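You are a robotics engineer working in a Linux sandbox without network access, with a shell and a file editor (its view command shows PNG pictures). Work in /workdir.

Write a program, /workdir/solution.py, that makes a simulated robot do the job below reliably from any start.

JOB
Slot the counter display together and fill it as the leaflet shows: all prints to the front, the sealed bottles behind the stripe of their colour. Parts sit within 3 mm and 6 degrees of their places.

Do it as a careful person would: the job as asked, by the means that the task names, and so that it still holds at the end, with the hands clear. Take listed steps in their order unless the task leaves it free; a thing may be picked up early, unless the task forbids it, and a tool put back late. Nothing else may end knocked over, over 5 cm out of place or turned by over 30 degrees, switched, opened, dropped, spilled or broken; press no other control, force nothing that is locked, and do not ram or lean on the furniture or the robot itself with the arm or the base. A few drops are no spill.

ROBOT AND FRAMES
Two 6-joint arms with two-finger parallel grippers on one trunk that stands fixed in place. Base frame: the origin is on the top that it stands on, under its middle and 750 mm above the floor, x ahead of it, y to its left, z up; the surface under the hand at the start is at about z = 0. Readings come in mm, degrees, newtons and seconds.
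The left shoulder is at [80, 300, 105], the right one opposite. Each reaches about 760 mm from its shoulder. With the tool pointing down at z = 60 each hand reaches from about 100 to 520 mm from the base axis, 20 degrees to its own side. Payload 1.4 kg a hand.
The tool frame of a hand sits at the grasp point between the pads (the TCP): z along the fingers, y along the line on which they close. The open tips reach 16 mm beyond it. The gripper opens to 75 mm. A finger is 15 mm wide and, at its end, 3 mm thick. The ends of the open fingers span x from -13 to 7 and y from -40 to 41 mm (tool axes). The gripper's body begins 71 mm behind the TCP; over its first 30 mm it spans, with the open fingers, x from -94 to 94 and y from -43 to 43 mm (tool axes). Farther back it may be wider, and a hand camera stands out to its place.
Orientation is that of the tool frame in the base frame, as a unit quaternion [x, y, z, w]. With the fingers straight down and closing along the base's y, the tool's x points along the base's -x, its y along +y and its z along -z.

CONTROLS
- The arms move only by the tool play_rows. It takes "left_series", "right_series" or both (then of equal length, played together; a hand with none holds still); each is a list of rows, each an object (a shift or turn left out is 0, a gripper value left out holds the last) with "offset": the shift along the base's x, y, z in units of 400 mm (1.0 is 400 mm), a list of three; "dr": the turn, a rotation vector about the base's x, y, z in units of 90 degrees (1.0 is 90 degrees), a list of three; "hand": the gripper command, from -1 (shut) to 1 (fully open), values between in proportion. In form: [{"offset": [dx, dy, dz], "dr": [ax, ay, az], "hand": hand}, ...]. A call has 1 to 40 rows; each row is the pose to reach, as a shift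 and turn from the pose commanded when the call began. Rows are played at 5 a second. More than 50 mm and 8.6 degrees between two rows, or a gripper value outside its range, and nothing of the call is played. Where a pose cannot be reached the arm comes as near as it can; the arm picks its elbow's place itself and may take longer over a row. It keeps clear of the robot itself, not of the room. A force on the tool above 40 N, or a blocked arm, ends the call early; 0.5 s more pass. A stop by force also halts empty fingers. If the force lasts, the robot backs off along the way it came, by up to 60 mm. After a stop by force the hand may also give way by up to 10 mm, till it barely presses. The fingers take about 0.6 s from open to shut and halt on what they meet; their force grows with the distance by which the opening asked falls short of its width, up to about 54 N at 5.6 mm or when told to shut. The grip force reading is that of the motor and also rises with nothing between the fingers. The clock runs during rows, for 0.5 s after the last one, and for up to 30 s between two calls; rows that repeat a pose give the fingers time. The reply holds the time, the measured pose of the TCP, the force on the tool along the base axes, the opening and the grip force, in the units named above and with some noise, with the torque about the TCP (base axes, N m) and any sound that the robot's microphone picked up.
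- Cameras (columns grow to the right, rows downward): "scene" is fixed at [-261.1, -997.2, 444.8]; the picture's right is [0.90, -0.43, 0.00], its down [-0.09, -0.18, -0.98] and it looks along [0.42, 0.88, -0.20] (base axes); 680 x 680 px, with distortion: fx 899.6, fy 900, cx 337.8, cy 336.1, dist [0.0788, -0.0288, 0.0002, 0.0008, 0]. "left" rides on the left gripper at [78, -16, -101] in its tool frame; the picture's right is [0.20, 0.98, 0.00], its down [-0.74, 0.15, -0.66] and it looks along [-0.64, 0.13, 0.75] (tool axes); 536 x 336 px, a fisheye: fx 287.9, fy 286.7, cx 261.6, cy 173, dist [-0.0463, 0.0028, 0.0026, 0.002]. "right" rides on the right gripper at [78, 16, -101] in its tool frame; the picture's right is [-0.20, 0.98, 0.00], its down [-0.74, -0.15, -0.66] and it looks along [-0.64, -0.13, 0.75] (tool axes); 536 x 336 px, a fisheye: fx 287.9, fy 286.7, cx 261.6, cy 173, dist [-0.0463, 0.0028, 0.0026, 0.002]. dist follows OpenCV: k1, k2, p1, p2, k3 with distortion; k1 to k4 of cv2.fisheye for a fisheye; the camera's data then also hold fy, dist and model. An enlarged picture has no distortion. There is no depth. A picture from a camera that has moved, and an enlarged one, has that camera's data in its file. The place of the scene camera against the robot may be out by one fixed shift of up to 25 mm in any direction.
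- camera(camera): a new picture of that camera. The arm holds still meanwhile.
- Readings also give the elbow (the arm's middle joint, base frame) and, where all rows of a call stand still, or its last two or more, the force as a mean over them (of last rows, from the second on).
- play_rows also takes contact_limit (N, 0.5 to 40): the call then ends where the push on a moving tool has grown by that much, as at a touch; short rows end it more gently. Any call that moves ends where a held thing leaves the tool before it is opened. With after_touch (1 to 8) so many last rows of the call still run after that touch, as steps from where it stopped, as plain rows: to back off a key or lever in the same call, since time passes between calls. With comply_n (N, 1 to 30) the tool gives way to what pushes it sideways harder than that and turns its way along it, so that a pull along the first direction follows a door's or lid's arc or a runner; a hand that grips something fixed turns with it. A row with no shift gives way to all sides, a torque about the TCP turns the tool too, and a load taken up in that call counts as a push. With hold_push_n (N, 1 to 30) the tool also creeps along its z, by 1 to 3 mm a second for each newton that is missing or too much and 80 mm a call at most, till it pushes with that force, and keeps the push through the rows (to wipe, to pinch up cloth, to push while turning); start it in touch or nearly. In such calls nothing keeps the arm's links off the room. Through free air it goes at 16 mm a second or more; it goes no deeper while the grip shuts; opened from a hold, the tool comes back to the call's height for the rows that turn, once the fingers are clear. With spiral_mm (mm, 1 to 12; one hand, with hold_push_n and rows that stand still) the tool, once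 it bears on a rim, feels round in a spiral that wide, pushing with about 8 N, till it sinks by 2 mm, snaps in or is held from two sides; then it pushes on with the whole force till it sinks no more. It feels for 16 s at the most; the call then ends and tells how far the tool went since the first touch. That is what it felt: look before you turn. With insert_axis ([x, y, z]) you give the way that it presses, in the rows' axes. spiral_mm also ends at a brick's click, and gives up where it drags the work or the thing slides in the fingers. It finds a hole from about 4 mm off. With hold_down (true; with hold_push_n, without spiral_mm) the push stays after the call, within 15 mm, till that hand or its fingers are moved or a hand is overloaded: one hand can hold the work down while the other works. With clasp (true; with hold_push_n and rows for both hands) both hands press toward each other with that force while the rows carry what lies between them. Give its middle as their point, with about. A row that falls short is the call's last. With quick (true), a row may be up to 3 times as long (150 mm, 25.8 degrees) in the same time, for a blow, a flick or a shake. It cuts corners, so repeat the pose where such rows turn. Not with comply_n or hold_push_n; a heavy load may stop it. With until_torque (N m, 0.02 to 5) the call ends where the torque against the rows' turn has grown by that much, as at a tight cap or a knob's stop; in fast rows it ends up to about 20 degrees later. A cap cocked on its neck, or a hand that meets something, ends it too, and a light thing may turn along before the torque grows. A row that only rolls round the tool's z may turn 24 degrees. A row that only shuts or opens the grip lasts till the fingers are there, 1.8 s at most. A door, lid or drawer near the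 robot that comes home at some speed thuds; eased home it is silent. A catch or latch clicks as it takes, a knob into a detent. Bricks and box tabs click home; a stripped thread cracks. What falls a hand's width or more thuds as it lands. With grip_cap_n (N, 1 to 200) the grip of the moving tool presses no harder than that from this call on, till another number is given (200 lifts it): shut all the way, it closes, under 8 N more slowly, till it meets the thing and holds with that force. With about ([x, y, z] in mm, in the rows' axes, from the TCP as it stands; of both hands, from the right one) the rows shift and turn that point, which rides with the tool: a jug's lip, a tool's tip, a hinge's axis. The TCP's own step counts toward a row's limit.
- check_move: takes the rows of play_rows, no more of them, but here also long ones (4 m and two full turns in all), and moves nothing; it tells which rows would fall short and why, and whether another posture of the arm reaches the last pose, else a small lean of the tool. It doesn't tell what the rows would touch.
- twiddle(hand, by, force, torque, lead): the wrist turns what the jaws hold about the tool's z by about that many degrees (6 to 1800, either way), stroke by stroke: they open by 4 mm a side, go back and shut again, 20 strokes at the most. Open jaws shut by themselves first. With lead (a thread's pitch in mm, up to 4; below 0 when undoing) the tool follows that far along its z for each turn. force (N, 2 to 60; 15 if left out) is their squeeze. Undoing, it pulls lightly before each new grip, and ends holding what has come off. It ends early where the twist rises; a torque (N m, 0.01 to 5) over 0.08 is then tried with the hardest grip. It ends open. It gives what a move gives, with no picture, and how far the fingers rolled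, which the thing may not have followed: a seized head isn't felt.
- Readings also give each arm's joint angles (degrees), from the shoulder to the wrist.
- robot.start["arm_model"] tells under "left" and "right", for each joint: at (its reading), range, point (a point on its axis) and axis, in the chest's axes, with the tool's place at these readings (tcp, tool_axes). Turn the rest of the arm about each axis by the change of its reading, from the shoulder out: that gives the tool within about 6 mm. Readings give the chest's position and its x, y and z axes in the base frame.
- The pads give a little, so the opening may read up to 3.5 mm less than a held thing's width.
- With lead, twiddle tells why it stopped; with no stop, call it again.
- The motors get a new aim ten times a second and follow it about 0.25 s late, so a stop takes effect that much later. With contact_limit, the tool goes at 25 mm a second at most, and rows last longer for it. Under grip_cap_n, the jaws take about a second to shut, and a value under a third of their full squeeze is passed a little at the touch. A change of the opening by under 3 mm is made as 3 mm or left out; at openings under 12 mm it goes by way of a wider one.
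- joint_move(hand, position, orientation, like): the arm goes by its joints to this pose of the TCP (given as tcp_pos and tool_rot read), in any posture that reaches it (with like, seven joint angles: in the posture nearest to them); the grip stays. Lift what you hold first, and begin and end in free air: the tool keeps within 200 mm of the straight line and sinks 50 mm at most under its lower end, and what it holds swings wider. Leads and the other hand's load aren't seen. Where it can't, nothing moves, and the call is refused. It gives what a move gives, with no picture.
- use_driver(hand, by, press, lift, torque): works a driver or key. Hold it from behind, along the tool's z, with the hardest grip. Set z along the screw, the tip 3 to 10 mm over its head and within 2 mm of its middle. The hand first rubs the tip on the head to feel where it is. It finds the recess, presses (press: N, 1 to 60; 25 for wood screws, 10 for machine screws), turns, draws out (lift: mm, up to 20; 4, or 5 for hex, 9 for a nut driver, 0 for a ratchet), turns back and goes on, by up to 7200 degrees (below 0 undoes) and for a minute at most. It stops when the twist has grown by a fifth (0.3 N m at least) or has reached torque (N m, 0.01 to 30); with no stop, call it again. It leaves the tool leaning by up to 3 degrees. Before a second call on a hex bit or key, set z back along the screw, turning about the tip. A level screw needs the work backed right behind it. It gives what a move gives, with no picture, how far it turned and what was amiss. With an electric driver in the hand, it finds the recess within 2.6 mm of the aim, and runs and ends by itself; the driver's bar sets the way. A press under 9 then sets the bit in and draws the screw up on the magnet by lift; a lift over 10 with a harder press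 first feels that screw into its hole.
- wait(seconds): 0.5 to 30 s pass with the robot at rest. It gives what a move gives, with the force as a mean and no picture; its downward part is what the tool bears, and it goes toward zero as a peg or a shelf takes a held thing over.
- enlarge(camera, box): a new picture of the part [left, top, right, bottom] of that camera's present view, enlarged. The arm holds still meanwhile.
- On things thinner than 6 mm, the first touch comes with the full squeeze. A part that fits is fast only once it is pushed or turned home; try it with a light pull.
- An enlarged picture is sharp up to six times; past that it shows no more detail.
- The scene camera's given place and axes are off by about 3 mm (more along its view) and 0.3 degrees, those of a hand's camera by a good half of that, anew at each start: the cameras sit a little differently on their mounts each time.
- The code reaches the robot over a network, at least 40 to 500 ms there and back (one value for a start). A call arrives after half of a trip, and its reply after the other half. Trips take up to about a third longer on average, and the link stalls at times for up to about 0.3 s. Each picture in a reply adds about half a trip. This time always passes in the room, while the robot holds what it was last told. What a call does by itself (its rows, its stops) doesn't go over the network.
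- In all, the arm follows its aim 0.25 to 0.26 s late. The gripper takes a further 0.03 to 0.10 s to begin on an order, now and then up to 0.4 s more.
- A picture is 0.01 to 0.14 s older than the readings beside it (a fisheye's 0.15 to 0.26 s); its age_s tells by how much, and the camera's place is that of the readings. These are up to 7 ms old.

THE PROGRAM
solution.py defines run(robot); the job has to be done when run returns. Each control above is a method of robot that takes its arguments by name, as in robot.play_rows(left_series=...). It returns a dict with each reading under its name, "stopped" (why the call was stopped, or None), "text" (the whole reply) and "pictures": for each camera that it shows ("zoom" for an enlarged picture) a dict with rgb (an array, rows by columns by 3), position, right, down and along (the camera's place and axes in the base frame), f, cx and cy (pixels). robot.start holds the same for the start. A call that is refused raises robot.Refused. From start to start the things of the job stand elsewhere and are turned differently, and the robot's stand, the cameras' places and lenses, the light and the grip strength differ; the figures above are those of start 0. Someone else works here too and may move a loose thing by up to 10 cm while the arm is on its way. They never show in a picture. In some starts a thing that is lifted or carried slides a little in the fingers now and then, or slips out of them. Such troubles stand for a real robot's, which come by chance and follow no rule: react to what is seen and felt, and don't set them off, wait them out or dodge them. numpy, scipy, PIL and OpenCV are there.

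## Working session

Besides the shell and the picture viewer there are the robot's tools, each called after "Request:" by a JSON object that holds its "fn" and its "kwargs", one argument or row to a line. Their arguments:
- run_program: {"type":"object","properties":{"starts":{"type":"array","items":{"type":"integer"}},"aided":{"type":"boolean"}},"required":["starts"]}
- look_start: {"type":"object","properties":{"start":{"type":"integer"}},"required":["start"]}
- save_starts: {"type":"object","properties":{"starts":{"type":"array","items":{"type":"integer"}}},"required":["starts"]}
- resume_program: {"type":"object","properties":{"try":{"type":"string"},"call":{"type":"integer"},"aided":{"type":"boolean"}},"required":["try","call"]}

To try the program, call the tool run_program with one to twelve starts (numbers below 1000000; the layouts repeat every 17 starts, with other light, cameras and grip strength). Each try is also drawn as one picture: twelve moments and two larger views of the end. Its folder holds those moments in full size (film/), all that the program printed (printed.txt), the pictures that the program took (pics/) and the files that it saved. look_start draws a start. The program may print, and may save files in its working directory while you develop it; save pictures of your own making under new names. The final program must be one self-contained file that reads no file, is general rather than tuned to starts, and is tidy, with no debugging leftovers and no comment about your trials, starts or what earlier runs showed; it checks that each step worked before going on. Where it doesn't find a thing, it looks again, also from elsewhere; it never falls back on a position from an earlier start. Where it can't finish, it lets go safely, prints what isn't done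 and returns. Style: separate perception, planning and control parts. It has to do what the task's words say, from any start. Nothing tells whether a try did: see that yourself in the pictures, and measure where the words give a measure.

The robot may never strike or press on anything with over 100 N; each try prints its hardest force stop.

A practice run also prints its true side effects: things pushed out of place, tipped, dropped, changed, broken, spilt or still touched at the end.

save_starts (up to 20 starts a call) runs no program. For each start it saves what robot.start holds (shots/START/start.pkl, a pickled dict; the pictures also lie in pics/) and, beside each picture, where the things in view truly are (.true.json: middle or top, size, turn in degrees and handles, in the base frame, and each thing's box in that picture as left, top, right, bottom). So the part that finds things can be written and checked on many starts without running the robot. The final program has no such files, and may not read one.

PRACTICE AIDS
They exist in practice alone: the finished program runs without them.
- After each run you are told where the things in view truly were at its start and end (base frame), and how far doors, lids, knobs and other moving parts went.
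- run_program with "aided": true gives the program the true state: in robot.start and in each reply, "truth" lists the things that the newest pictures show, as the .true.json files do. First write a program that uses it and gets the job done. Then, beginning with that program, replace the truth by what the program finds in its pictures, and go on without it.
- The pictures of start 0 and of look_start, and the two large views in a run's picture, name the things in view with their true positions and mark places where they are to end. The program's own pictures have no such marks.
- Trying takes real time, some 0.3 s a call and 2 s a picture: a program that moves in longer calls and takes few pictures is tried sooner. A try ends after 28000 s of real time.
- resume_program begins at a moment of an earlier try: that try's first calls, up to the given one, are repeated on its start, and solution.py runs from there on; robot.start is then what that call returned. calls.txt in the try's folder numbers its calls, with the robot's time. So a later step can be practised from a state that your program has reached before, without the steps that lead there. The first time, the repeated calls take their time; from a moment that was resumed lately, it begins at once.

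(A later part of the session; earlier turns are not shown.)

```bash
cd /workdir; cat src/8_job.py
```

```text
class Job:
    """The leaflet's steps."""

    def __init__(self, robot):
        self.left, self.right = Arm(robot, "left"), Arm(robot, "right")
        self.scene = Scene([self.left.hand, self.right.hand])
        self.base, self.rack, self.boards = self.scene.base, self.scene.rack, self.scene.boards
        self.free_places = []      # where bottles have been taken from

    def steps(self):
        """The sign is taken up first because it stands in the way of the boards beside it."""
        steps = [("find the base and the rack", self.survey), ("take up the sign", self.take_sign)]
        steps += [("fit the " + name, partial(self.fit_board, self.boards[name])) for name in FRAME]
        steps += [(f"put in bottle {count + 1} of {CELLS}", self.fit_bottle) for count in range(CELLS)]
        return steps + [("fit the sign", self.fit_sign),
                        ("fit the price ticket", partial(self.fit_board, self.boards["price ticket"])),
                        ("stand the price ticket upright", self.right_ticket)]

    # ---- finding the base and the rack

    def survey(self):
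        """Finds the base and the rack, and learns the left arm's errors from them."""
        arm = self.left
        for each in (self.left, self.right):
            each.move(raised(each.tool))
        view = self.find([self.base, self.rack])
        self.calibrate(arm, [on_table(self.base) @ station for station in LEFT_STATIONS], view)
        view = arm.look()
        self.scene.update(view, [self.base])
        self.scene.note_white(view)

    def find(self, missing):
        """Searches from one station after another till the things are found. Returns the last picture."""
        arm = self.left
        for station in HIGH_SEARCH_STATIONS if self.scene.bottles else SEARCH_STATIONS:
            arm.move(raised(arm.tool, station[2, 3]), station, opening=None if arm.load else 75)
            view = arm.look()
            missing = [root for root in missing if not self.scene.find(view, root)]
            if not missing:
                return view
        raise Trouble(f"the {missing[0].name} is not found")

    def calibrate(self, arm, stations, view=None, known=()):
        """Looks at the base and the rack from several stations, and learns the arm's errors from that."""
        sightings, misses = [], []
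        for station in [None] * (view is not None) + stations:
            if station is not None:
                arm.move(station, opening=10)
                arm.learn()
                view = arm.look()
            for root in (self.rack, self.base) if known else (self.base, self.rack):
                seen = self.scene.sight(view, root, roughly=len(sightings) < 4)
                if seen is not None:
                    sightings.append(Sighting(arm.angles, arm.read_camera, root, seen))
                    misses = calibrate(arm.kinematics, sightings, known)
                    arm.locate(view.read_pose)
                    view.pose = arm.camera
        agreeing = [sighting.thing for sighting, miss in zip(sightings, misses) if miss < 8]
        if len(agreeing) < 4 or agreeing.count(self.rack) < 2:
            arm.kinematics.set_errors(0 * arm.kinematics.errors)
            arm.locate(view.read_pose)
            raise Moved(self.rack)

    # ---- bringing a held part into its seat

    def tool_for(self, arm, part, place):
        """The tool's pose that brings a held part to a place given from its seat."""
        return self.base.pose @ part.seat @ place @ inverse(part.pose) @ arm.tool

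    def place_of(self, part):
        return inverse(self.base.pose @ part.seat) @ part.pose

    def miss(self, part, place=np.eye(4)):
        """By how much each end of a part's foot misses a place, along the axes of its seat."""
        return apply(self.place_of(part), part.foot) - apply(place, part.foot)

    def watch(self, arm, part, close=True):
        """Looks at a held part and the display, with the left hand's camera. Returns how well the display agrees."""
        around = np.vstack([apply(part.pose, part.foot * 1.2), apply(self.base.pose @ part.seat, part.foot * 1.2)])
        around = np.vstack([around + 25 * axis for axis in (X, -X, Y, -Y)])
        if isinstance(part, Bottle):
            around = np.vstack([around, apply(part.pose, part.shape.corners)])
        agreement = self.scene.note_held(self.left.look(around if close else None), part, close)
        if isinstance(part, Bottle) or arm is self.right:
            arm.lead_with(part)
        return agreement

    def hover(self, arm, part, place, within):
        """Brings a held part to a place by sight."""
        for _ in range(5):
            goal = self.tool_for(arm, part, place)
            arm.move(goal, step=12)
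            arm.correct(goal, within, 2)
            self.watch(arm, part)
            if np.all(np.abs(self.miss(part, place)) < (1.3 * within, within, 5)):
                return

    def pass_gate(self, arm, part, slot, within):
        """Lowers a held part into a slot. Where it lands on the rim, it starts again from against its slide.

        A part that has tilted in the fingers seems higher than it is, so each try asks for a little less depth.
        """
        bias = np.zeros(2)
        for tried, sway in enumerate(slot.sways):
            aside = shift(*bias + (sway, 0))
            self.hover(arm, part, aside @ slot.over, within)
            before = self.place_of(part)[:3, 3]
            arm.move(self.tool_for(arm, part, aside @ slot.inside), step=2.5)
            self.watch(arm, part)
            _, beside, short_by = self.miss(part, slot.inside).T
            if short_by.max() < 7 + 0.3 * tried and np.abs(beside).max() < 5:
                return
            bias = np.clip(0.3 * (before - self.place_of(part)[:3, 3]), -1.2, 1.2)[:2]
        if not slot.stands:
            arm.move(shift(z=15) @ arm.tool, step=8)
            raise Trouble("it does not enter its slot")

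    def lower(self, arm, part, plan):
        """Brings a held part down into its seat. Returns its place there, also where it drops the last of the way."""
        if self.watch(arm, part, close=False) < 0.2 and self.watch(arm, part, close=False) < 0.2:
            raise Moved(self.base)
        for place in plan.way:
            self.hover(arm, part, place, 2.0)
        self.pass_gate(arm, part, plan.gates[0], plan.within)
        try:
            for slot in plan.gates[1:]:
                self.pass_gate(arm, part, slot, plan.within)
            for press in (5, 8, 11):
                arm.move(self.tool_for(arm, part, shift(z=-press) @ plan.home), step=5)
                self.watch(arm, part)
                if self.miss(part)[:, 2].max() < 2:
                    break
            arm.move(self.tool_for(arm, part, shift(z=-1) @ plan.home))
        except Slipped:
            return shift(z=4)
        return self.place_of(part)

    def sits(self, part, plan):
        """Looks whether a part that was let go sits in its place, which the camera may or may not misjudge now."""
        places = np.eye(4), inverse(part.misjudged)
        for points in (None, apply(part.pose, 1.2 * part.shape.corners)):
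            view = self.left.look(points)
            self.scene.refit(view, self.scene.frame(but=part))
            guesses = [part.seat @ place @ plan.home for place in places] + [part.offset]
            agreement = self.scene.best_of(view, [part], guesses, LET_GO)
            if agreement >= plan.agreement and any(np.all(np.abs(self.miss(part, place)) < SEATED) for place in places):
                part.home, part.play = part.seat @ places[1], np.array(plan.play, float)
                return True
        return False

    def put_in(self, arm, part, plan):
        """Puts a held part into its seat. Where it is then seen not to sit, it is taken again."""
        grasp = inverse(part.offset)
        for tries_left in (2, 1, 0):
            place = self.lower(arm, part, plan)
            arm.release()
            part.put(self.base, part.seat @ place, LET_GO)
            arm.move(plan.away @ arm.tool, step=12)
            if self.sits(part, plan):
                return
            if not tries_left or not self.grasp(arm, part, part.pose @ grasp):
                raise Stuck("it does not sit in its place")
            arm.move(shift(z=plan.gates[0].over[2, 3] - self.place_of(part)[2, 3]) @ arm.tool, step=7)

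    def grasp(self, arm, part, goal, width=None):
        """Goes the last of the way to a part and grips it. Returns whether it is held; if not, the hand goes back."""
        before = arm.tool
        arm.move(goal, step=8)
        arm.correct(goal, 1.2, 2)
        if not arm.grip(part, width or part.thickness):
            arm.move(before, step=12)
        return arm.load is part

    # ---- boards

    def pick(self, arm, board, approach):
        """Takes a board by its faces and draws it up out of the rack."""
        def goal():
            return on_table(board, board.pose[2, 3]) @ PLANS[board.name].grasp

        arm.move(approach @ goal(), opening=24)
        if self.scene.refit(arm.look(), self.scene.on(self.rack), COARSE) < 0.3:
            raise Moved(self.rack)
        near = moved(goal(), 0.2 * six_of(approach))
        arm.move(near, step=20)
        arm.correct(near, 1.5)
        self.scene.refit(arm.look(), self.scene.on(self.rack))
        held = goal()
        if not self.grasp(arm, board, held):
            arm.move(approach @ held, step=12)
            raise Trouble("the fingers missed it")
        arm.move(shift(z=28) @ held, step=7)

    def fit_board(self, board):
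        """The left hand takes a board from the rack, unless it holds it already, and puts it into its seat."""
        arm, plan = self.left, PLANS[board.name]
        if arm.load is None:
            arm.move(raised(arm.tool), raised(on_table(board) @ plan.grasp), opening=24)
            self.pick(arm, board, shift(z=55))
            arm.move(shift(0, 30, 70) @ arm.tool)
        start = self.tool_for(arm, board, plan.way[0])
        lift = shift(z=max(100 - self.place_of(board)[2, 3], 0))
        arm.move(lift @ arm.tool, shift(z=100 - plan.way[0][2, 3]) @ start, shift(z=6) @ start)
        self.put_in(arm, board, plan)

    def take_sign(self):
        """The right hand takes the sign by its edge and holds it aside till its turn comes."""
        arm = self.right
        self.left.move(raised(self.left.tool), on_table(self.base) @ LEFT_STATIONS[-1])
        self.calibrate(arm, [on_table(self.rack) @ station for station in RIGHT_STATIONS], known=(self.base, self.rack))
        self.pick(arm, self.boards["sign"], shift(y=-60))
        arm.move(shift(0, -150, 5) @ arm.tool, step=20)

    def feel_post(self, arm, sign):
        """Sets the sign's corner on a post: that shows how far the camera misjudges it along the line of sight."""
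        self.watch(arm, sign, close=False)
        for place in (BEHIND_POSTS, shift(z=12) @ ON_POST):
            self.hover(arm, sign, place, 2.5)
        arm.move(self.tool_for(arm, sign, shift(z=-7) @ ON_POST), step=2.5)
        self.watch(arm, sign)
        error = self.miss(sign, ON_POST)[0, 2]
        if not -14 < error < 10:
            raise Trouble("it is not where it seems to be")
        eye = apply(inverse(self.base.pose @ sign.seat), self.left.camera[:3, 3])
        sight = apply(self.place_of(sign), sign.foot[0]) - eye
        more = shift(*sight * error / sight[2])
        sign.seat, sign.misjudged = sign.seat @ more, sign.misjudged @ more

    def fit_sign(self):
        """The right hand brings the sign, and the left one watches: first from afar, then from behind the display."""
        arm, sign, plan = self.right, self.boards["sign"], PLANS["sign"]
        if arm.load is None:
            raise Stuck("it is no longer in the hand")
        afar, *way_round = (on_table(self.base) @ station for station in SIGN_STATIONS)
        self.left.move(raised(self.left.tool), afar, opening=2)
        if self.scene.refit(self.left.look(), self.scene.frame(), COARSE) < 0.2:
            raise Moved(self.base)
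        waiting, start = arm.tool, shift(12, 0, 20) @ self.tool_for(arm, sign, BEHIND_POSTS)
        beside = shift(0, -200, 5) @ start
        arm.move(beside, start, step=25)
        arm.correct(start, 2, 2)
        try:
            self.scene.find_sign(self.left.look())
            self.left.move(*way_round)
            self.feel_post(arm, sign)
            self.put_in(arm, sign, plan)
        except Trouble:
            arm.move(raised(arm.tool, start[2, 3]), start, beside, waiting, step=15)
            raise
        arm.move(shift(30, -330, 30) @ arm.tool, step=25)
        self.left.move(*(on_table(self.base) @ station for station in WAY_TO_FRONT))

    def right_ticket(self):
        """The ticket has play enough to lean. Where it does, the fingers close loosely about its top to stand it up."""
        arm, ticket, bias = self.left, self.boards["price ticket"], 0.0
        for tried in range(7):
            seat = self.base.pose @ ticket.seat
            arm.move(shift(z=10) @ arm.tool, seat @ shift(0, -28, 25) @ astride_ticket(0), step=10, opening=20)
            view = arm.look(apply(seat, ticket.shape.corners * (2.5, 40, 1)))
            self.scene.refit(view, self.scene.frame(but=ticket))
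            lean = self.scene.note_lean(view, ticket)
            if -6 <= lean <= 3:
                arm.move(shift(-20, 0, 100) @ arm.tool)
                return
            bias += 0.7 * np.sign(lean) * (tried > 0)
            goal = self.base.pose @ ticket.seat @ astride_ticket(0.9 * np.sign(lean) + bias) @ inverse(arm.hand.pads)
            arm.move(shift(z=14) @ goal, goal, step=5)
            arm.correct(goal, 0.7, 2)
            for opening in (4.2, 20):
                arm.set_fingers(opening)
        raise Trouble("it leans")

    # ---- bottles

    def read_stripes(self):
        """Looks at the front board's face."""
        arm = self.left
        for lift in (0, 25):
            arm.move(raised(arm.tool), on_table(self.base, lift) @ STRIPE_STATION, opening=75)
            view = arm.look()
            self.scene.refit(view, self.scene.frame(), COARSE)
            if self.scene.note_stripes(view):
                return
        self.scene.stripes = {}
        raise Trouble("the stripes cannot be read")

    def find_bottles(self, stations):
        arm, views = self.left, []
        for station in stations:
            arm.move(raised(arm.tool), on_table(self.base) @ station, opening=75)
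            views.append(arm.look())
        self.scene.note_bottles(views)

    def look_at(self, bottle):
        return self.left.look(apply(bottle.pose, bottle.shape.corners * (1.8, 1.8, 1)))

    def set_down(self, bottle, place):
        """Sets the held bottle down at a place outside the display, and lets go of it."""
        arm = self.left
        arm.move(shift(z=-3) @ place @ inverse(bottle.offset), step=4)
        arm.release()
        bottle.put(None, place, STANDING)
        arm.move(arm.tool @ shift(z=-45), step=12, opening=arm.opening + 10)

    def move_fallen(self, bottle, grasp, width, place):
        """Takes a fallen bottle, which has that width at the grasp, to a place. Returns whether it could be taken."""
        arm, station = self.left, facing(bottle, grasp)
        arm.move(raised(station, 150), station, opening=width + 30)
        if self.scene.sight_bottle(self.look_at(bottle), bottle) < 0.25:
            return False
        arm.move(bottle.pose @ grasp @ shift(z=-35), step=20, opening=width + 22)
        arm.learn()
        if not self.grasp(arm, bottle, bottle.pose @ grasp, width):
            return False
        over = shift(z=15) @ place @ grasp
        arm.move(raised(arm.tool, 150), overhead(arm.kinematics, place[:3, 3]), raised(over, 150), over, step=20)
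        arm.correct(over, 1.5, 2)
        if np.linalg.norm(difference(over, arm.tool)) > 20:
            raise Stuck("a fallen bottle cannot be stood up")
        self.set_down(bottle, place)
        arm.move(raised(arm.tool, 150), overhead(arm.kinematics, bottle.waist, 40))
        return True

    def stand_up(self, bottle):
        """Stands a fallen bottle on the tray. Returns whether that worked."""
        arm = self.left
        arm.move(raised(arm.tool), overhead(arm.kinematics, bottle.waist, 70, SAFE_HEIGHT), opening=75)
        if not self.free_places or self.scene.sight_bottle(self.look_at(bottle), bottle) < 0.35:
            return False
        others = [other for other in self.scene.loose_bottles() if other is not bottle]
        moves = righting(arm.kinematics, bottle, self.base.pose, others, amid(self.free_places))
        return bool(moves) and all(self.move_fallen(bottle, *move) for move in moves)

    def take_bottle(self, bottle):
        """Takes a standing bottle by its cover from above. Returns whether that worked."""
        arm, scene = self.left, self.scene
        arm.move(raised(arm.tool), overhead(arm.kinematics, bottle.waist, 40, 165) @ pose(turn(Y * -10)), opening=50)
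        arm.learn()
        view = self.look_at(bottle)
        if scene.sight_bottle(view, bottle) < 0.3 or not scene.note_print(view, bottle):
            return False
        grasp, flip = bottle_grasp(arm.kinematics, bottle, self.base.pose)
        bottle.offset = bottle.offset @ flat_pose(0, 0, flip)
        for height in (38, 14):
            goal = shift(z=height) @ on_table(bottle, bottle.pose[2, 3]) @ grasp
            arm.move(goal, step=15 if height < 20 else 35, opening=42)
            arm.correct(goal, 2)
            view = self.look_at(bottle)
            if scene.sight_bottle(view, bottle) < 0.25:
                return False
            scene.note_print(view, bottle)
        place = on_table(bottle, bottle.pose[2, 3])
        if not self.grasp(arm, bottle, place @ grasp):
            return False
        self.free_places.append(place[:3, 3])
        arm.lead_with(bottle)
        arm.move(shift(z=25) @ arm.tool, step=10)
        if scene.follow_bottle(self.look_at(bottle), bottle, COARSE) > 10:
            self.set_down(bottle, place)
            raise Trouble("it slides in the fingers")
        return True

    def fetch_bottle(self):
        """Takes the next bottle. Where none is as it was last seen, it searches again, then from elsewhere."""
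        for stations in (None, BOTTLE_STATIONS, BOTTLE_STATIONS, MORE_BOTTLE_STATIONS, MORE_BOTTLE_STATIONS):
            if stations:
                self.find_bottles(stations)
            for bottle in self.scene.loose_bottles():
                if (not bottle.lies or self.stand_up(bottle)) and self.take_bottle(bottle):
                    return
        raise Trouble("no bottle is found that can be taken")

    def fit_bottle(self):
        """Carries a bottle over the others and lowers it into its cell, with its print to the front."""
        arm = self.left
        if not self.scene.stripes:
            self.read_stripes()
        if arm.load is None:
            self.fetch_bottle()
        bottle = arm.load
        above = [self.tool_for(arm, bottle, shift(z=z)) for z in (CARRY_HEIGHT - TILE_TOP, 112)]
        arm.move(shift(z=CARRY_HEIGHT - bottle.pose[2, 3]) @ arm.tool, *above, step=25)
        self.put_in(arm, bottle, BOTTLE_PLAN)

    # ---- when things go wrong

    def attempt(self, step):
        """Does a step, and starts it again where it fails."""
        for tries_left in (2, 1, 0):
            try:
                return step()
            except Moved as moved_thing:
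                if not tries_left:
                    raise
                self.find([moved_thing.thing])
            except Stuck:
                raise
            except Trouble:
                if not tries_left:
                    raise

    def put_back(self, arm):
        """Sets what a hand holds back where it was taken, feeling for its slot."""
        arm.lead_with(arm.load)
        over = shift(z=25) @ arm.taken_at
        height = max(arm.tool[2, 3] + 20, over[2, 3] + (125 if arm is self.left else 25))
        arm.move(*(shift(z=height - tool[2, 3]) @ tool for tool in (arm.tool, over)), step=20)
        for aside in (0, 1.5, -1.5, 3, -3, 4.5, -4.5):
            arm.move(over @ shift(y=aside), step=20)
            arm.correct(over @ shift(y=aside), 0.8, 3)
            arm.move(arm.taken_at @ shift(y=aside), step=4)
            if np.linalg.norm(difference(arm.tool @ arm.tip, arm.taken_at @ arm.tip)[:3]) < 9:
                break
        arm.release()
        arm.move((shift(z=60) if arm is self.left else shift(0, -150, 20)) @ arm.tool, step=15)

    def stand_down(self):
        """Empties the hands and lifts them clear."""
        for arm in (self.left, self.right):
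            try:
                if arm.load is not None:
                    self.put_back(arm)
                arm.move(raised(arm.tool))
            except Trouble as trouble:
                print(f"Could not empty the {arm.side} hand: {trouble}.")


def run(robot):
    """Does the steps in their order. Where one cannot be done, lets go safely and prints what is left."""
    job = Job(robot)
    steps = job.steps()
    for done, (name, step) in enumerate(steps):
        try:
            job.attempt(step)
        except (Trouble, robot.Refused) as trouble:
            print(f"Could not {name}: {trouble}.")
            job.stand_down()
            print("Not done:", "; ".join(name for name, _ in steps[done:]))
            return
    print("The display is put together and filled.")
```

View /workdir/runs/038_start122/film.png

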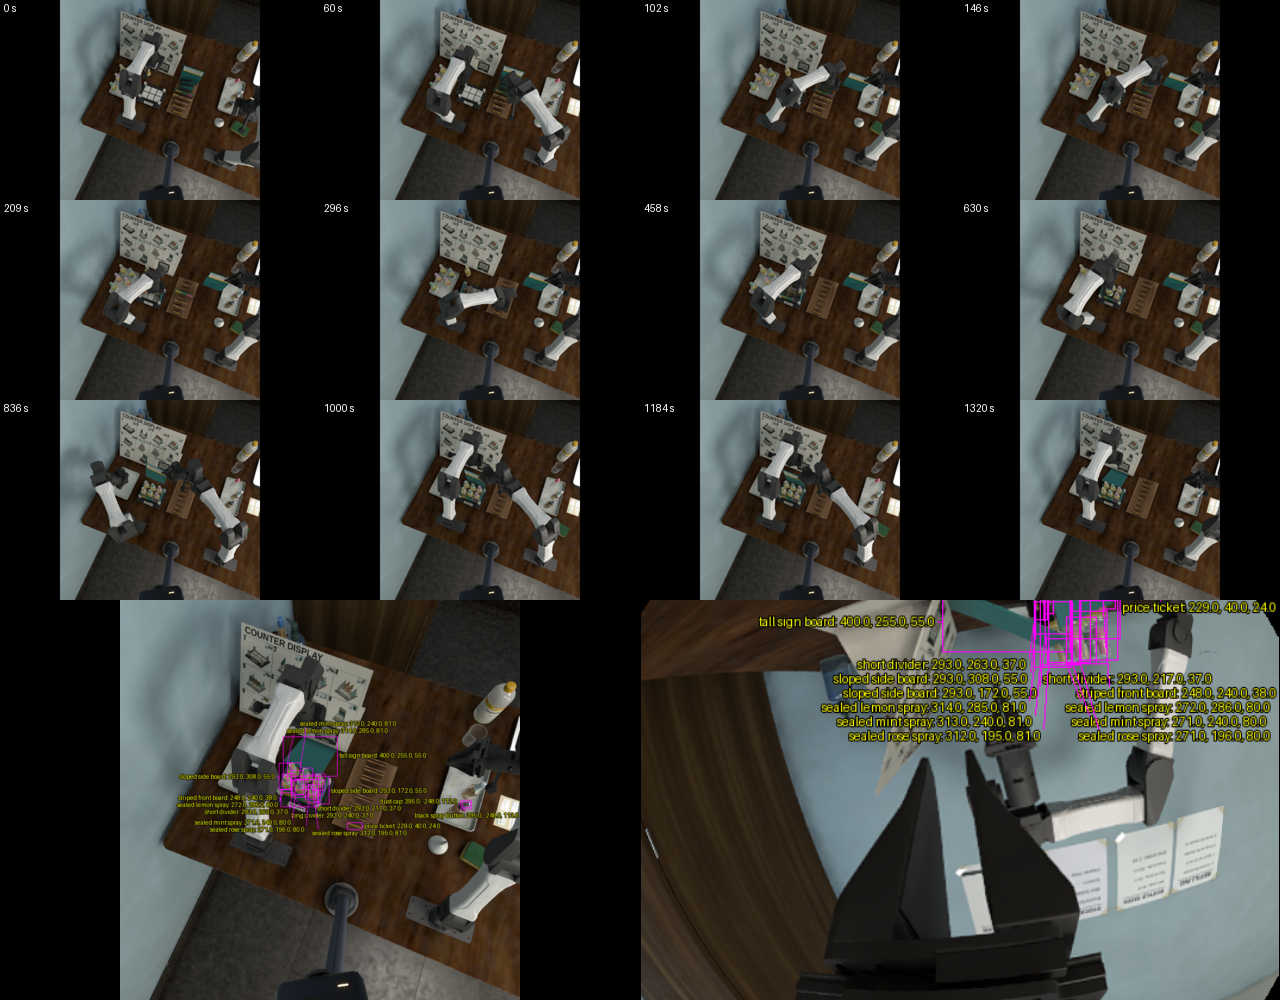

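View /workdir/runs/038_start133/film.png

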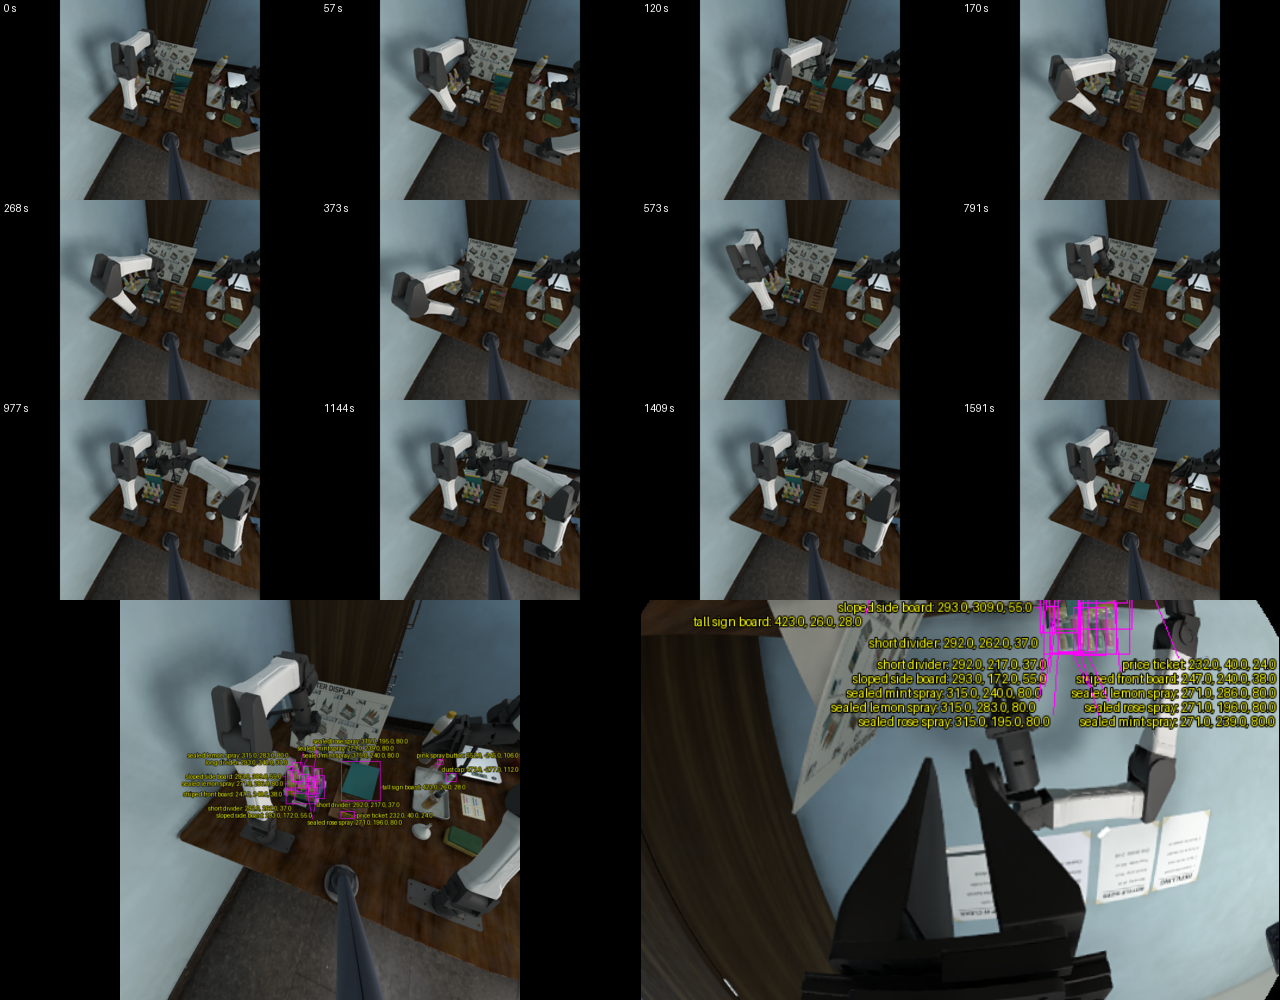

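```bash
cd /workdir; cat dev/t93.py; for s in 122 133; do ls runs/038_start$s/pics | grep png | wc -l; ls runs/038_start$s/pics | grep png | tail -45 | tr '\n' ' '; echo; wc -l runs/038_start$s/calls.txt; done; tail -150 runs/038_start122/calls.txt | cut -c1-160
```

```text
import cv2,numpy as np,glob,sys
fs=sorted(glob.glob('/workdir/runs/%s/pics/*.png'%sys.argv[1])); W=int(sys.argv[2]); C=1600//W
ims=[]
for n in sys.argv[3:]:
    f=[f for f in fs if f.split('/')[-1].startswith('%03d_'%int(n))][0]
    im=cv2.imread(f); im=cv2.resize(im,(W,int(W*im.shape[0]/im.shape[1])),interpolation=cv2.INTER_CUBIC)
    im=(255*(im/255)**.65).astype(np.uint8)
    c=np.zeros((W,W,3),np.uint8); c[:im.shape[0]]=im[:W]
    cv2.putText(c,n,(5,18),0,.6,(0,255,255),2); ims.append(c)
while len(ims)%C: ims.append(0*ims[0])
cv2.imwrite('/workdir/v/a.png',np.vstack([np.hstack(ims[i:i+C]) for i in range(0,len(ims),C)]))
207
478_left.png 482_left.png 485_left.png 488_zoom.png 491_zoom.png 495_zoom.png 500_zoom.png 502_zoom.png 505_left.png 509_left.png 512_left.png 515_zoom.png 518_zoom.png 521_zoom.png 522_left.png 526_zoom.png 530_zoom.png 535_zoom.png 539_zoom.png 543_zoom.png 547_zoom.png 550_zoom.png 554_zoom.png 558_zoom.png 562_zoom.png 566_zoom.png 569_zoom.png 571_zoom.png 575_zoom.png 579_zoom.png 583_zoom.png 586_zoom.png 589_zoom.png 591_zoom.png 595_zoom.png 599_zoom.png 603_zoom.png 606_zoom.png 609_zoom.png 611_zoom.png 614_zoom.png 616_zoom.png 618_zoom.png 622_left.png 623_zoom.png 
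576 runs/038_start122/calls.txt
244
614_zoom.png 618_zoom.png 620_zoom.png 625_zoom.png 627_zoom.png 631_zoom.png 635_zoom.png 638_zoom.png 642_zoom.png 646_zoom.png 650_zoom.png 652_zoom.png 657_zoom.png 661_zoom.png 663_zoom.png 667_zoom.png 669_zoom.png 674_left.png 678_left.png 680_left.png 683_zoom.png 686_zoom.png 690_zoom.png 692_zoom.png 695_left.png 697_left.png 699_left.png 702_zoom.png 705_zoom.png 707_zoom.png 708_left.png 711_zoom.png 715_zoom.png 717_zoom.png 721_zoom.png 724_zoom.png 727_zoom.png 729_zoom.png 733_zoom.png 735_zoom.png 739_zoom.png 744_zoom.png 746_zoom.png 750_zoom.png 752_zoom.png 
733 runs/038_start133/calls.txt
427 719.4 s play_rows
428 720.7 s play_rows
429 722.5 s play_rows
430 722.8 s camera
431 726.6 s play_rows
432 726.9 s camera
433 732.3 s play_rows
434 733.5 s play_rows
435 734.7 s play_rows
436 734.9 s camera
437 743.3 s play_rows
438 743.5 s camera
439 754.8 s play_rows
440 756.0 s play_rows
441 756.2 s enlarge
442 766.9 s play_rows
443 768.1 s play_rows
444 768.3 s enlarge
445 779.0 s play_rows
446 780.2 s play_rows
447 781.4 s play_rows
448 781.6 s enlarge
449 793.7 s play_rows
450 794.9 s play_rows
451 796.1 s play_rows
452 796.3 s enlarge
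453 807.7 s play_rows
454 807.9 s enlarge
455 824.1 s play_rows
456 827.5 s play_rows
457 827.8 s camera
458 833.1 s play_rows
459 834.2 s play_rows
460 835.4 s play_rows
461 835.6 s camera
462 843.2 s play_rows
463 843.4 s camera
464 853.9 s play_rows
465 855.0 s play_rows
466 855.3 s enlarge
467 864.5 s play_rows
468 865.7 s play_rows
469 866.0 s enlarge
470 880.0 s play_rows
471 880.3 s enlarge
472 890.4 s camera
473 903.7 s play_rows
474 904.9 s play_rows
475 906.1 s play_rows
476 906.3 s enlarge
477 920.4 s play_rows
478 921.6 s play_rows
479 922.8 s play_rows
480 923.0 s enlarge
481 936.4 s play_rows
482 937.6 s play_rows
483 938.8 s play_rows
484 939.0 s enlarge
485 951.7 s play_rows
486 952.9 s play_rows
487 954.0 s play_rows
488 954.3 s enlarge
489 966.7 s play_rows
490 967.9 s play_rows
491 969.1 s play_rows
492 969.4 s enlarge
493 982.9 s play_rows
494 984.1 s play_rows
495 985.3 s play_rows
496 985.6 s enlarge
497 999.7 s play_rows
498 1000.0 s enlarge
499 1012.8 s play_rows
500 1014.0 s play_rows
501 1015.1 s play_rows
502 1015.4 s enlarge
503 1027.0 s play_rows
504 1028.1 s play_rows
505 1029.3 s play_rows
506 1029.6 s enlarge
507 1041.9 s play_rows
508 1043.1 s play_rows
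509 1044.3 s play_rows
510 1044.5 s enlarge
511 1055.9 s play_rows
512 1057.0 s play_rows
513 1057.3 s enlarge
514 1070.6 s play_rows
515 1071.8 s play_rows
516 1072.1 s enlarge
517 1083.9 s play_rows
518 1084.2 s enlarge
519 1095.4 s play_rows
520 1096.6 s play_rows
521 1097.8 s play_rows
522 1098.0 s enlarge
523 1107.8 s play_rows
524 1109.0 s play_rows
525 1110.2 s play_rows
526 1110.4 s enlarge
527 1121.1 s play_rows
528 1122.2 s play_rows
529 1122.5 s enlarge
530 1133.7 s play_rows
531 1134.9 s play_rows
532 1135.2 s enlarge
533 1146.4 s play_rows
534 1147.6 s play_rows
535 1147.8 s enlarge
536 1159.9 s play_rows
537 1160.2 s enlarge
538 1171.6 s play_rows
539 1172.7 s play_rows
540 1173.9 s play_rows
541 1174.1 s enlarge
542 1184.1 s play_rows
543 1185.2 s play_rows
544 1185.5 s enlarge
545 1195.8 s play_rows
546 1197.0 s play_rows
547 1198.2 s play_rows
548 1198.4 s enlarge
549 1209.4 s play_rows
550 1210.5 s play_rows
551 1210.8 s enlarge
552 1221.4 s play_rows
553 1222.6 s play_rows
554 1222.9 s enlarge
555 1236.1 s play_rows
556 1236.3 s enlarge
557 1248.9 s play_rows
558 1249.2 s enlarge
559 1260.9 s play_rows
560 1261.2 s enlarge
561 1272.8 s play_rows
562 1273.1 s enlarge
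563 1283.6 s play_rows
564 1284.8 s play_rows
565 1287.0 s play_rows
566 1287.2 s camera
567 1293.5 s enlarge
568 1302.1 s play_rows
569 1303.2 s play_rows
570 1304.4 s play_rows
571 1305.8 s play_rows
572 1307.1 s play_rows
573 1309.1 s play_rows
574 1318.0 s play_rows
575 1319.1 s play_rows
576 1320.3 s play_rows
```

```bash
cd /workdir; python3 dev/t93.py 038_start122 400 505 509 512 515 518 521 522 526 535 543 547 550 554 566 569 571; cp v/a.png v/a1.png; python3 dev/t93.py 038_start122 400 575 583 586 589 591 595 599 603 606 609 611 614 616 618 622 623; cp v/a.png v/a2.png; ls runs/038_start133/pics | grep png | tail -85 | tr '\n' ' '; cat dev/replay.py
```

```text
504_zoom.png 506_zoom.png 508_zoom.png 510_zoom.png 512_zoom.png 516_left.png 518_zoom.png 520_zoom.png 523_zoom.png 528_zoom.png 530_left.png 533_zoom.png 535_zoom.png 539_zoom.png 541_zoom.png 543_zoom.png 545_zoom.png 547_zoom.png 551_left.png 554_zoom.png 556_zoom.png 559_zoom.png 564_zoom.png 566_left.png 570_zoom.png 572_zoom.png 574_zoom.png 576_zoom.png 579_zoom.png 582_zoom.png 584_zoom.png 588_left.png 590_left.png 594_left.png 596_left.png 600_zoom.png 603_zoom.png 605_zoom.png 606_left.png 611_zoom.png 614_zoom.png 618_zoom.png 620_zoom.png 625_zoom.png 627_zoom.png 631_zoom.png 635_zoom.png 638_zoom.png 642_zoom.png 646_zoom.png 650_zoom.png 652_zoom.png 657_zoom.png 661_zoom.png 663_zoom.png 667_zoom.png 669_zoom.png 674_left.png 678_left.png 680_left.png 683_zoom.png 686_zoom.png 690_zoom.png 692_zoom.png 695_left.png 697_left.png 699_left.png 702_zoom.png 705_zoom.png 707_zoom.png 708_left.png 711_zoom.png 715_zoom.png 717_zoom.png 721_zoom.png 724_zoom.png 727_zoom.png 729_zoom.png 733_zoom.png 735_zoom.png 739_zoom.png 744_zoom.png 746_zoom.png 750_zoom.png 752_zoom.png """replay.py RUN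 DEVRUN NPICS: feeds a final run's pictures to the dev build with a fake robot."""
import sys,glob,json,os,pickle
os.makedirs('/tmp/rp',exist_ok=True); os.chdir('/tmp/rp')
run_,dev_,NP=sys.argv[1],sys.argv[2],int(sys.argv[3])
src=''.join(open(f).read() for f in sorted(glob.glob(os.environ.get('SRC','/workdir/src')+'/*.py')))+'STOP=None\n'+os.environ.get('EXTRA','')+'\n'+open('/workdir/dev/hooks.py').read()
exec(compile(src,'sol','exec'))
def pic(f):
    d=json.load(open(f[:-4]+'.json')); d['rgb']=cv2.imread(f)[...,::-1].copy(); return d
D='/workdir/runs/'+run_
fs=sorted(glob.glob(D+'/pics/*.png')); first=[f for f in fs if '/000_' in f]; fs=[f for f in fs if f not in first]
start=pickle.load(open('/workdir/runs/'+dev_+'/log.pkl','rb'))[0][3] if os.path.exists('/workdir/runs/'+dev_+'/log.pkl') else pickle.load(open('/workdir/shots/'+dev_+'/start.pkl','rb'))
start.pop('truth',None)
start['pictures']={f.split('_')[-1][:-4]:pic(f) for f in first}
JOB=[]
_ji=Job.__init__
def ji(s,r): _ji(s,r); JOB.append(s)
Job.__init__=ji
class Fake:
    class Refused(Exception): pass
    def __init__(s): s.start=start; s.k=0; s.state={k:v for k,v in start.items() if k!='pictures'}
    def angles_for(s,arm,tool):
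        q=arm.wanted.copy()
        for _ in range(20):
            t,J=arm.kinematics.jacobian(q); q=q+np.linalg.lstsq(J,difference(tool,t),rcond=None)[0]
        return q
    def set(s,arm,q,tool):
        s.state[arm.side+'_joint angles']=np.insert(q,2,0).tolist(); s.state[arm.side+'_tcp_pos']=tool[:3,3].tolist(); s.state[arm.side+'_tool_rot']=Rotation.from_matrix(tool[:3,:3]).as_quat().tolist()
    def play_rows(s,**kw):
        side='left' if 'left_series' in kw else 'right'; arm=getattr(JOB[0],side); rows=kw[side+'_series']
        q=arm.wanted+np.sign(arm.wanted-arm.angles)*arm.BACKLASH; tool=arm.kinematics.forward(q)
        f=fs[s.k]
        if 'zoom' in f and side=='left' or side in f:
            d=json.load(open(f[:-4]+'.json')); d['rgb']=np.zeros((4,4,3)); t=View(d).read_pose@inverse(arm.mount)
            if np.linalg.norm(difference(t,tool))<12: tool=t; q=s.angles_for(arm,t)
        s.set(arm,q,tool)
        if 'hand' in rows[0]:
            o=(rows[0]['hand']+1)*37.5
            if o==0: o=s.width(arm)
            s.state[side+'_opening']=o
        return dict(s.state,stopped=None,pictures={})
    def width(s,arm):
        return sys._getframe(5).f_locals.get('width',4)-.9 if 'width' in sys._getframe(5).f_locals else 3.1
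    def give(s,key):
        f=fs[s.k]; s.k+=1
        if s.k>NP or key not in f: raise RuntimeError('end of replay at %s (asked %s)'%(f,key))
        say('  PIC',os.path.basename(f),'= call',ROBOT.n)
        return dict(s.state,stopped=None,pictures={key:pic(f)})
    def camera(s,camera): return s.give(camera)
    def enlarge(s,camera,box): return s.give('zoom')
if os.environ.get('JUMP'):
    _st=Job.steps
    def st(job):
        S=_st(job)
        def jump():
            for n in FRAME: job.boards[n].put(job.base,job.boards[n].seat,PLANS[n].play)
            for kind,y in (('lemon',PITCH),('mint',0),('rose',-PITCH)):
                for x in ROWS:
                    b=Bottle(kind); b.seat=flat_pose(x,y,0,TILE_TOP); b.put(job.base,b.seat,BOTTLE_PLAN.play); job.scene.bottles.append(b)
            FK.k=[i for i,f in enumerate(fs) if '/%s_'%os.environ['JUMP'] in f][0]
        return S[:2]+[('jump',jump)]+S[14:15]
    Job.steps=st
FK=Fake()
run(FK)
```

View /workdir/v/a1.png

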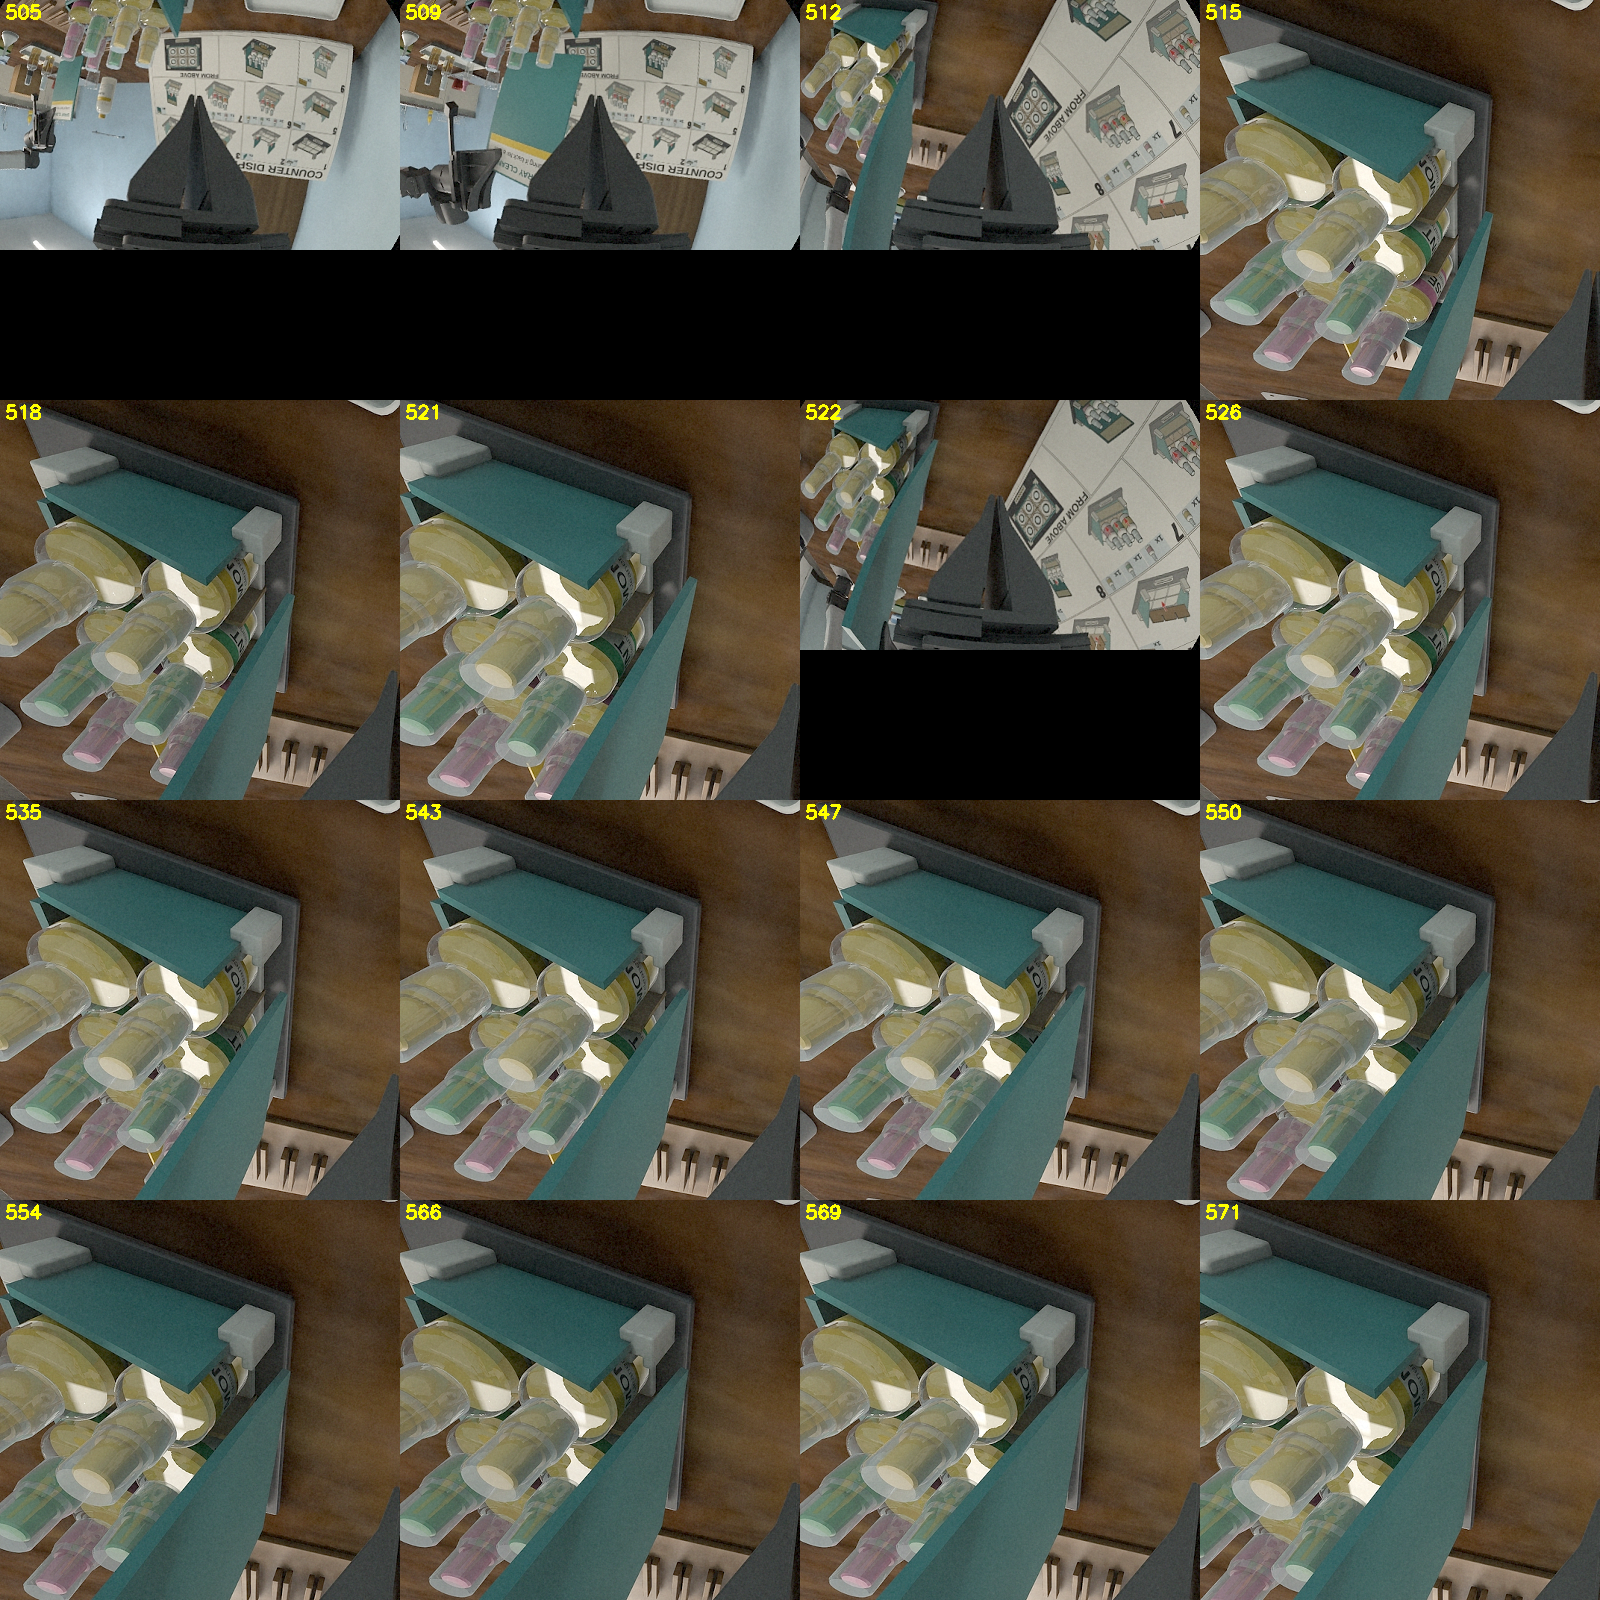

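View /workdir/v/a2.png

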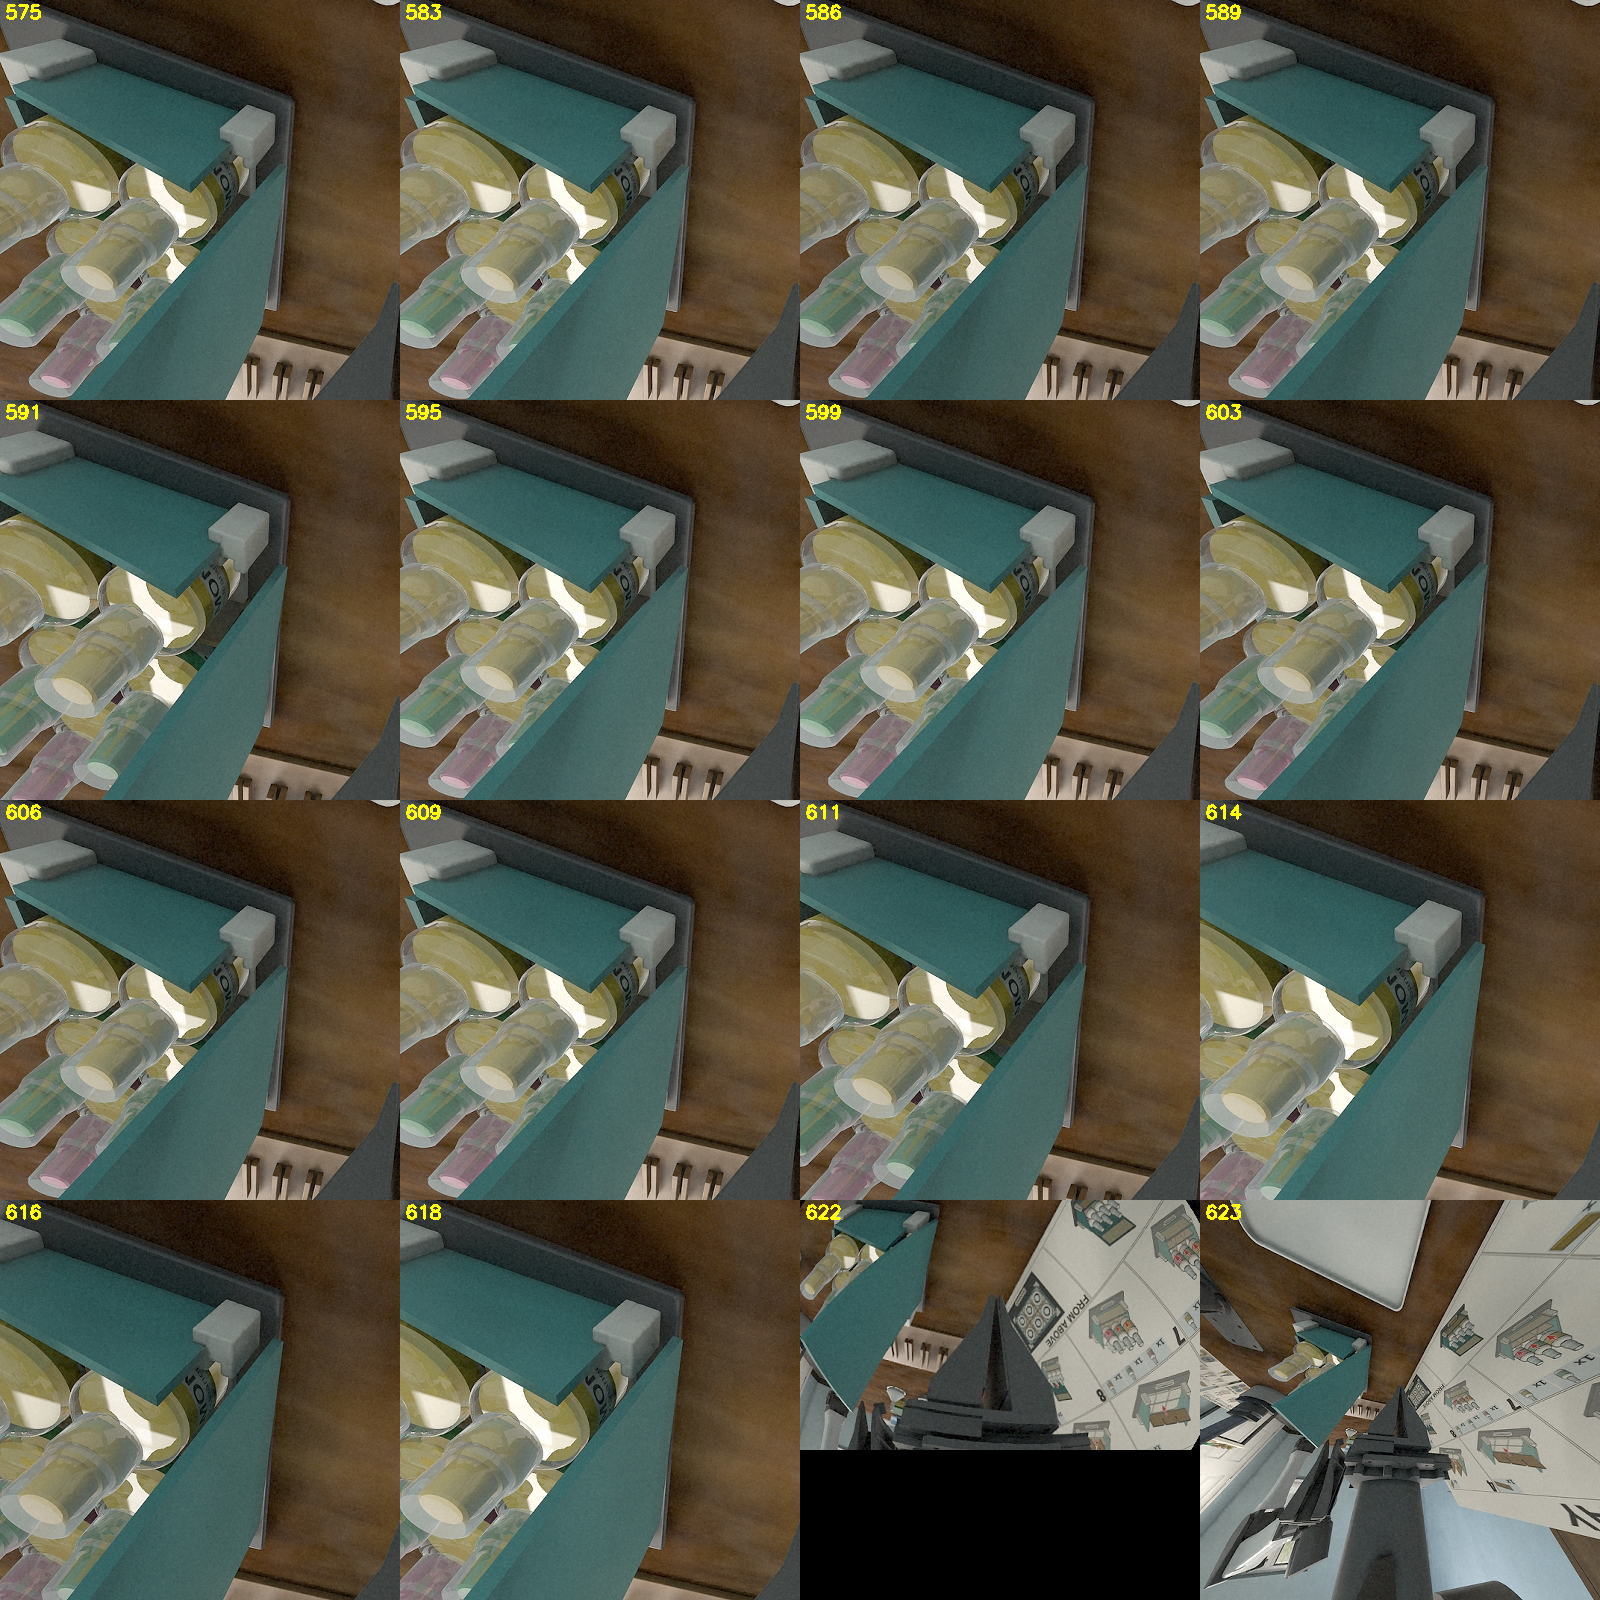

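Request:
{"fn": "save_starts", "kwargs": {
  "starts": [122,133]
}}

```text
shots/122: start.pkl, pics/000_scene.true.json, pics/000_right.true.json, pics/000_left.true.json
shots/133: start.pkl, pics/000_scene.true.json, pics/000_right.true.json, pics/000_left.true.json
```

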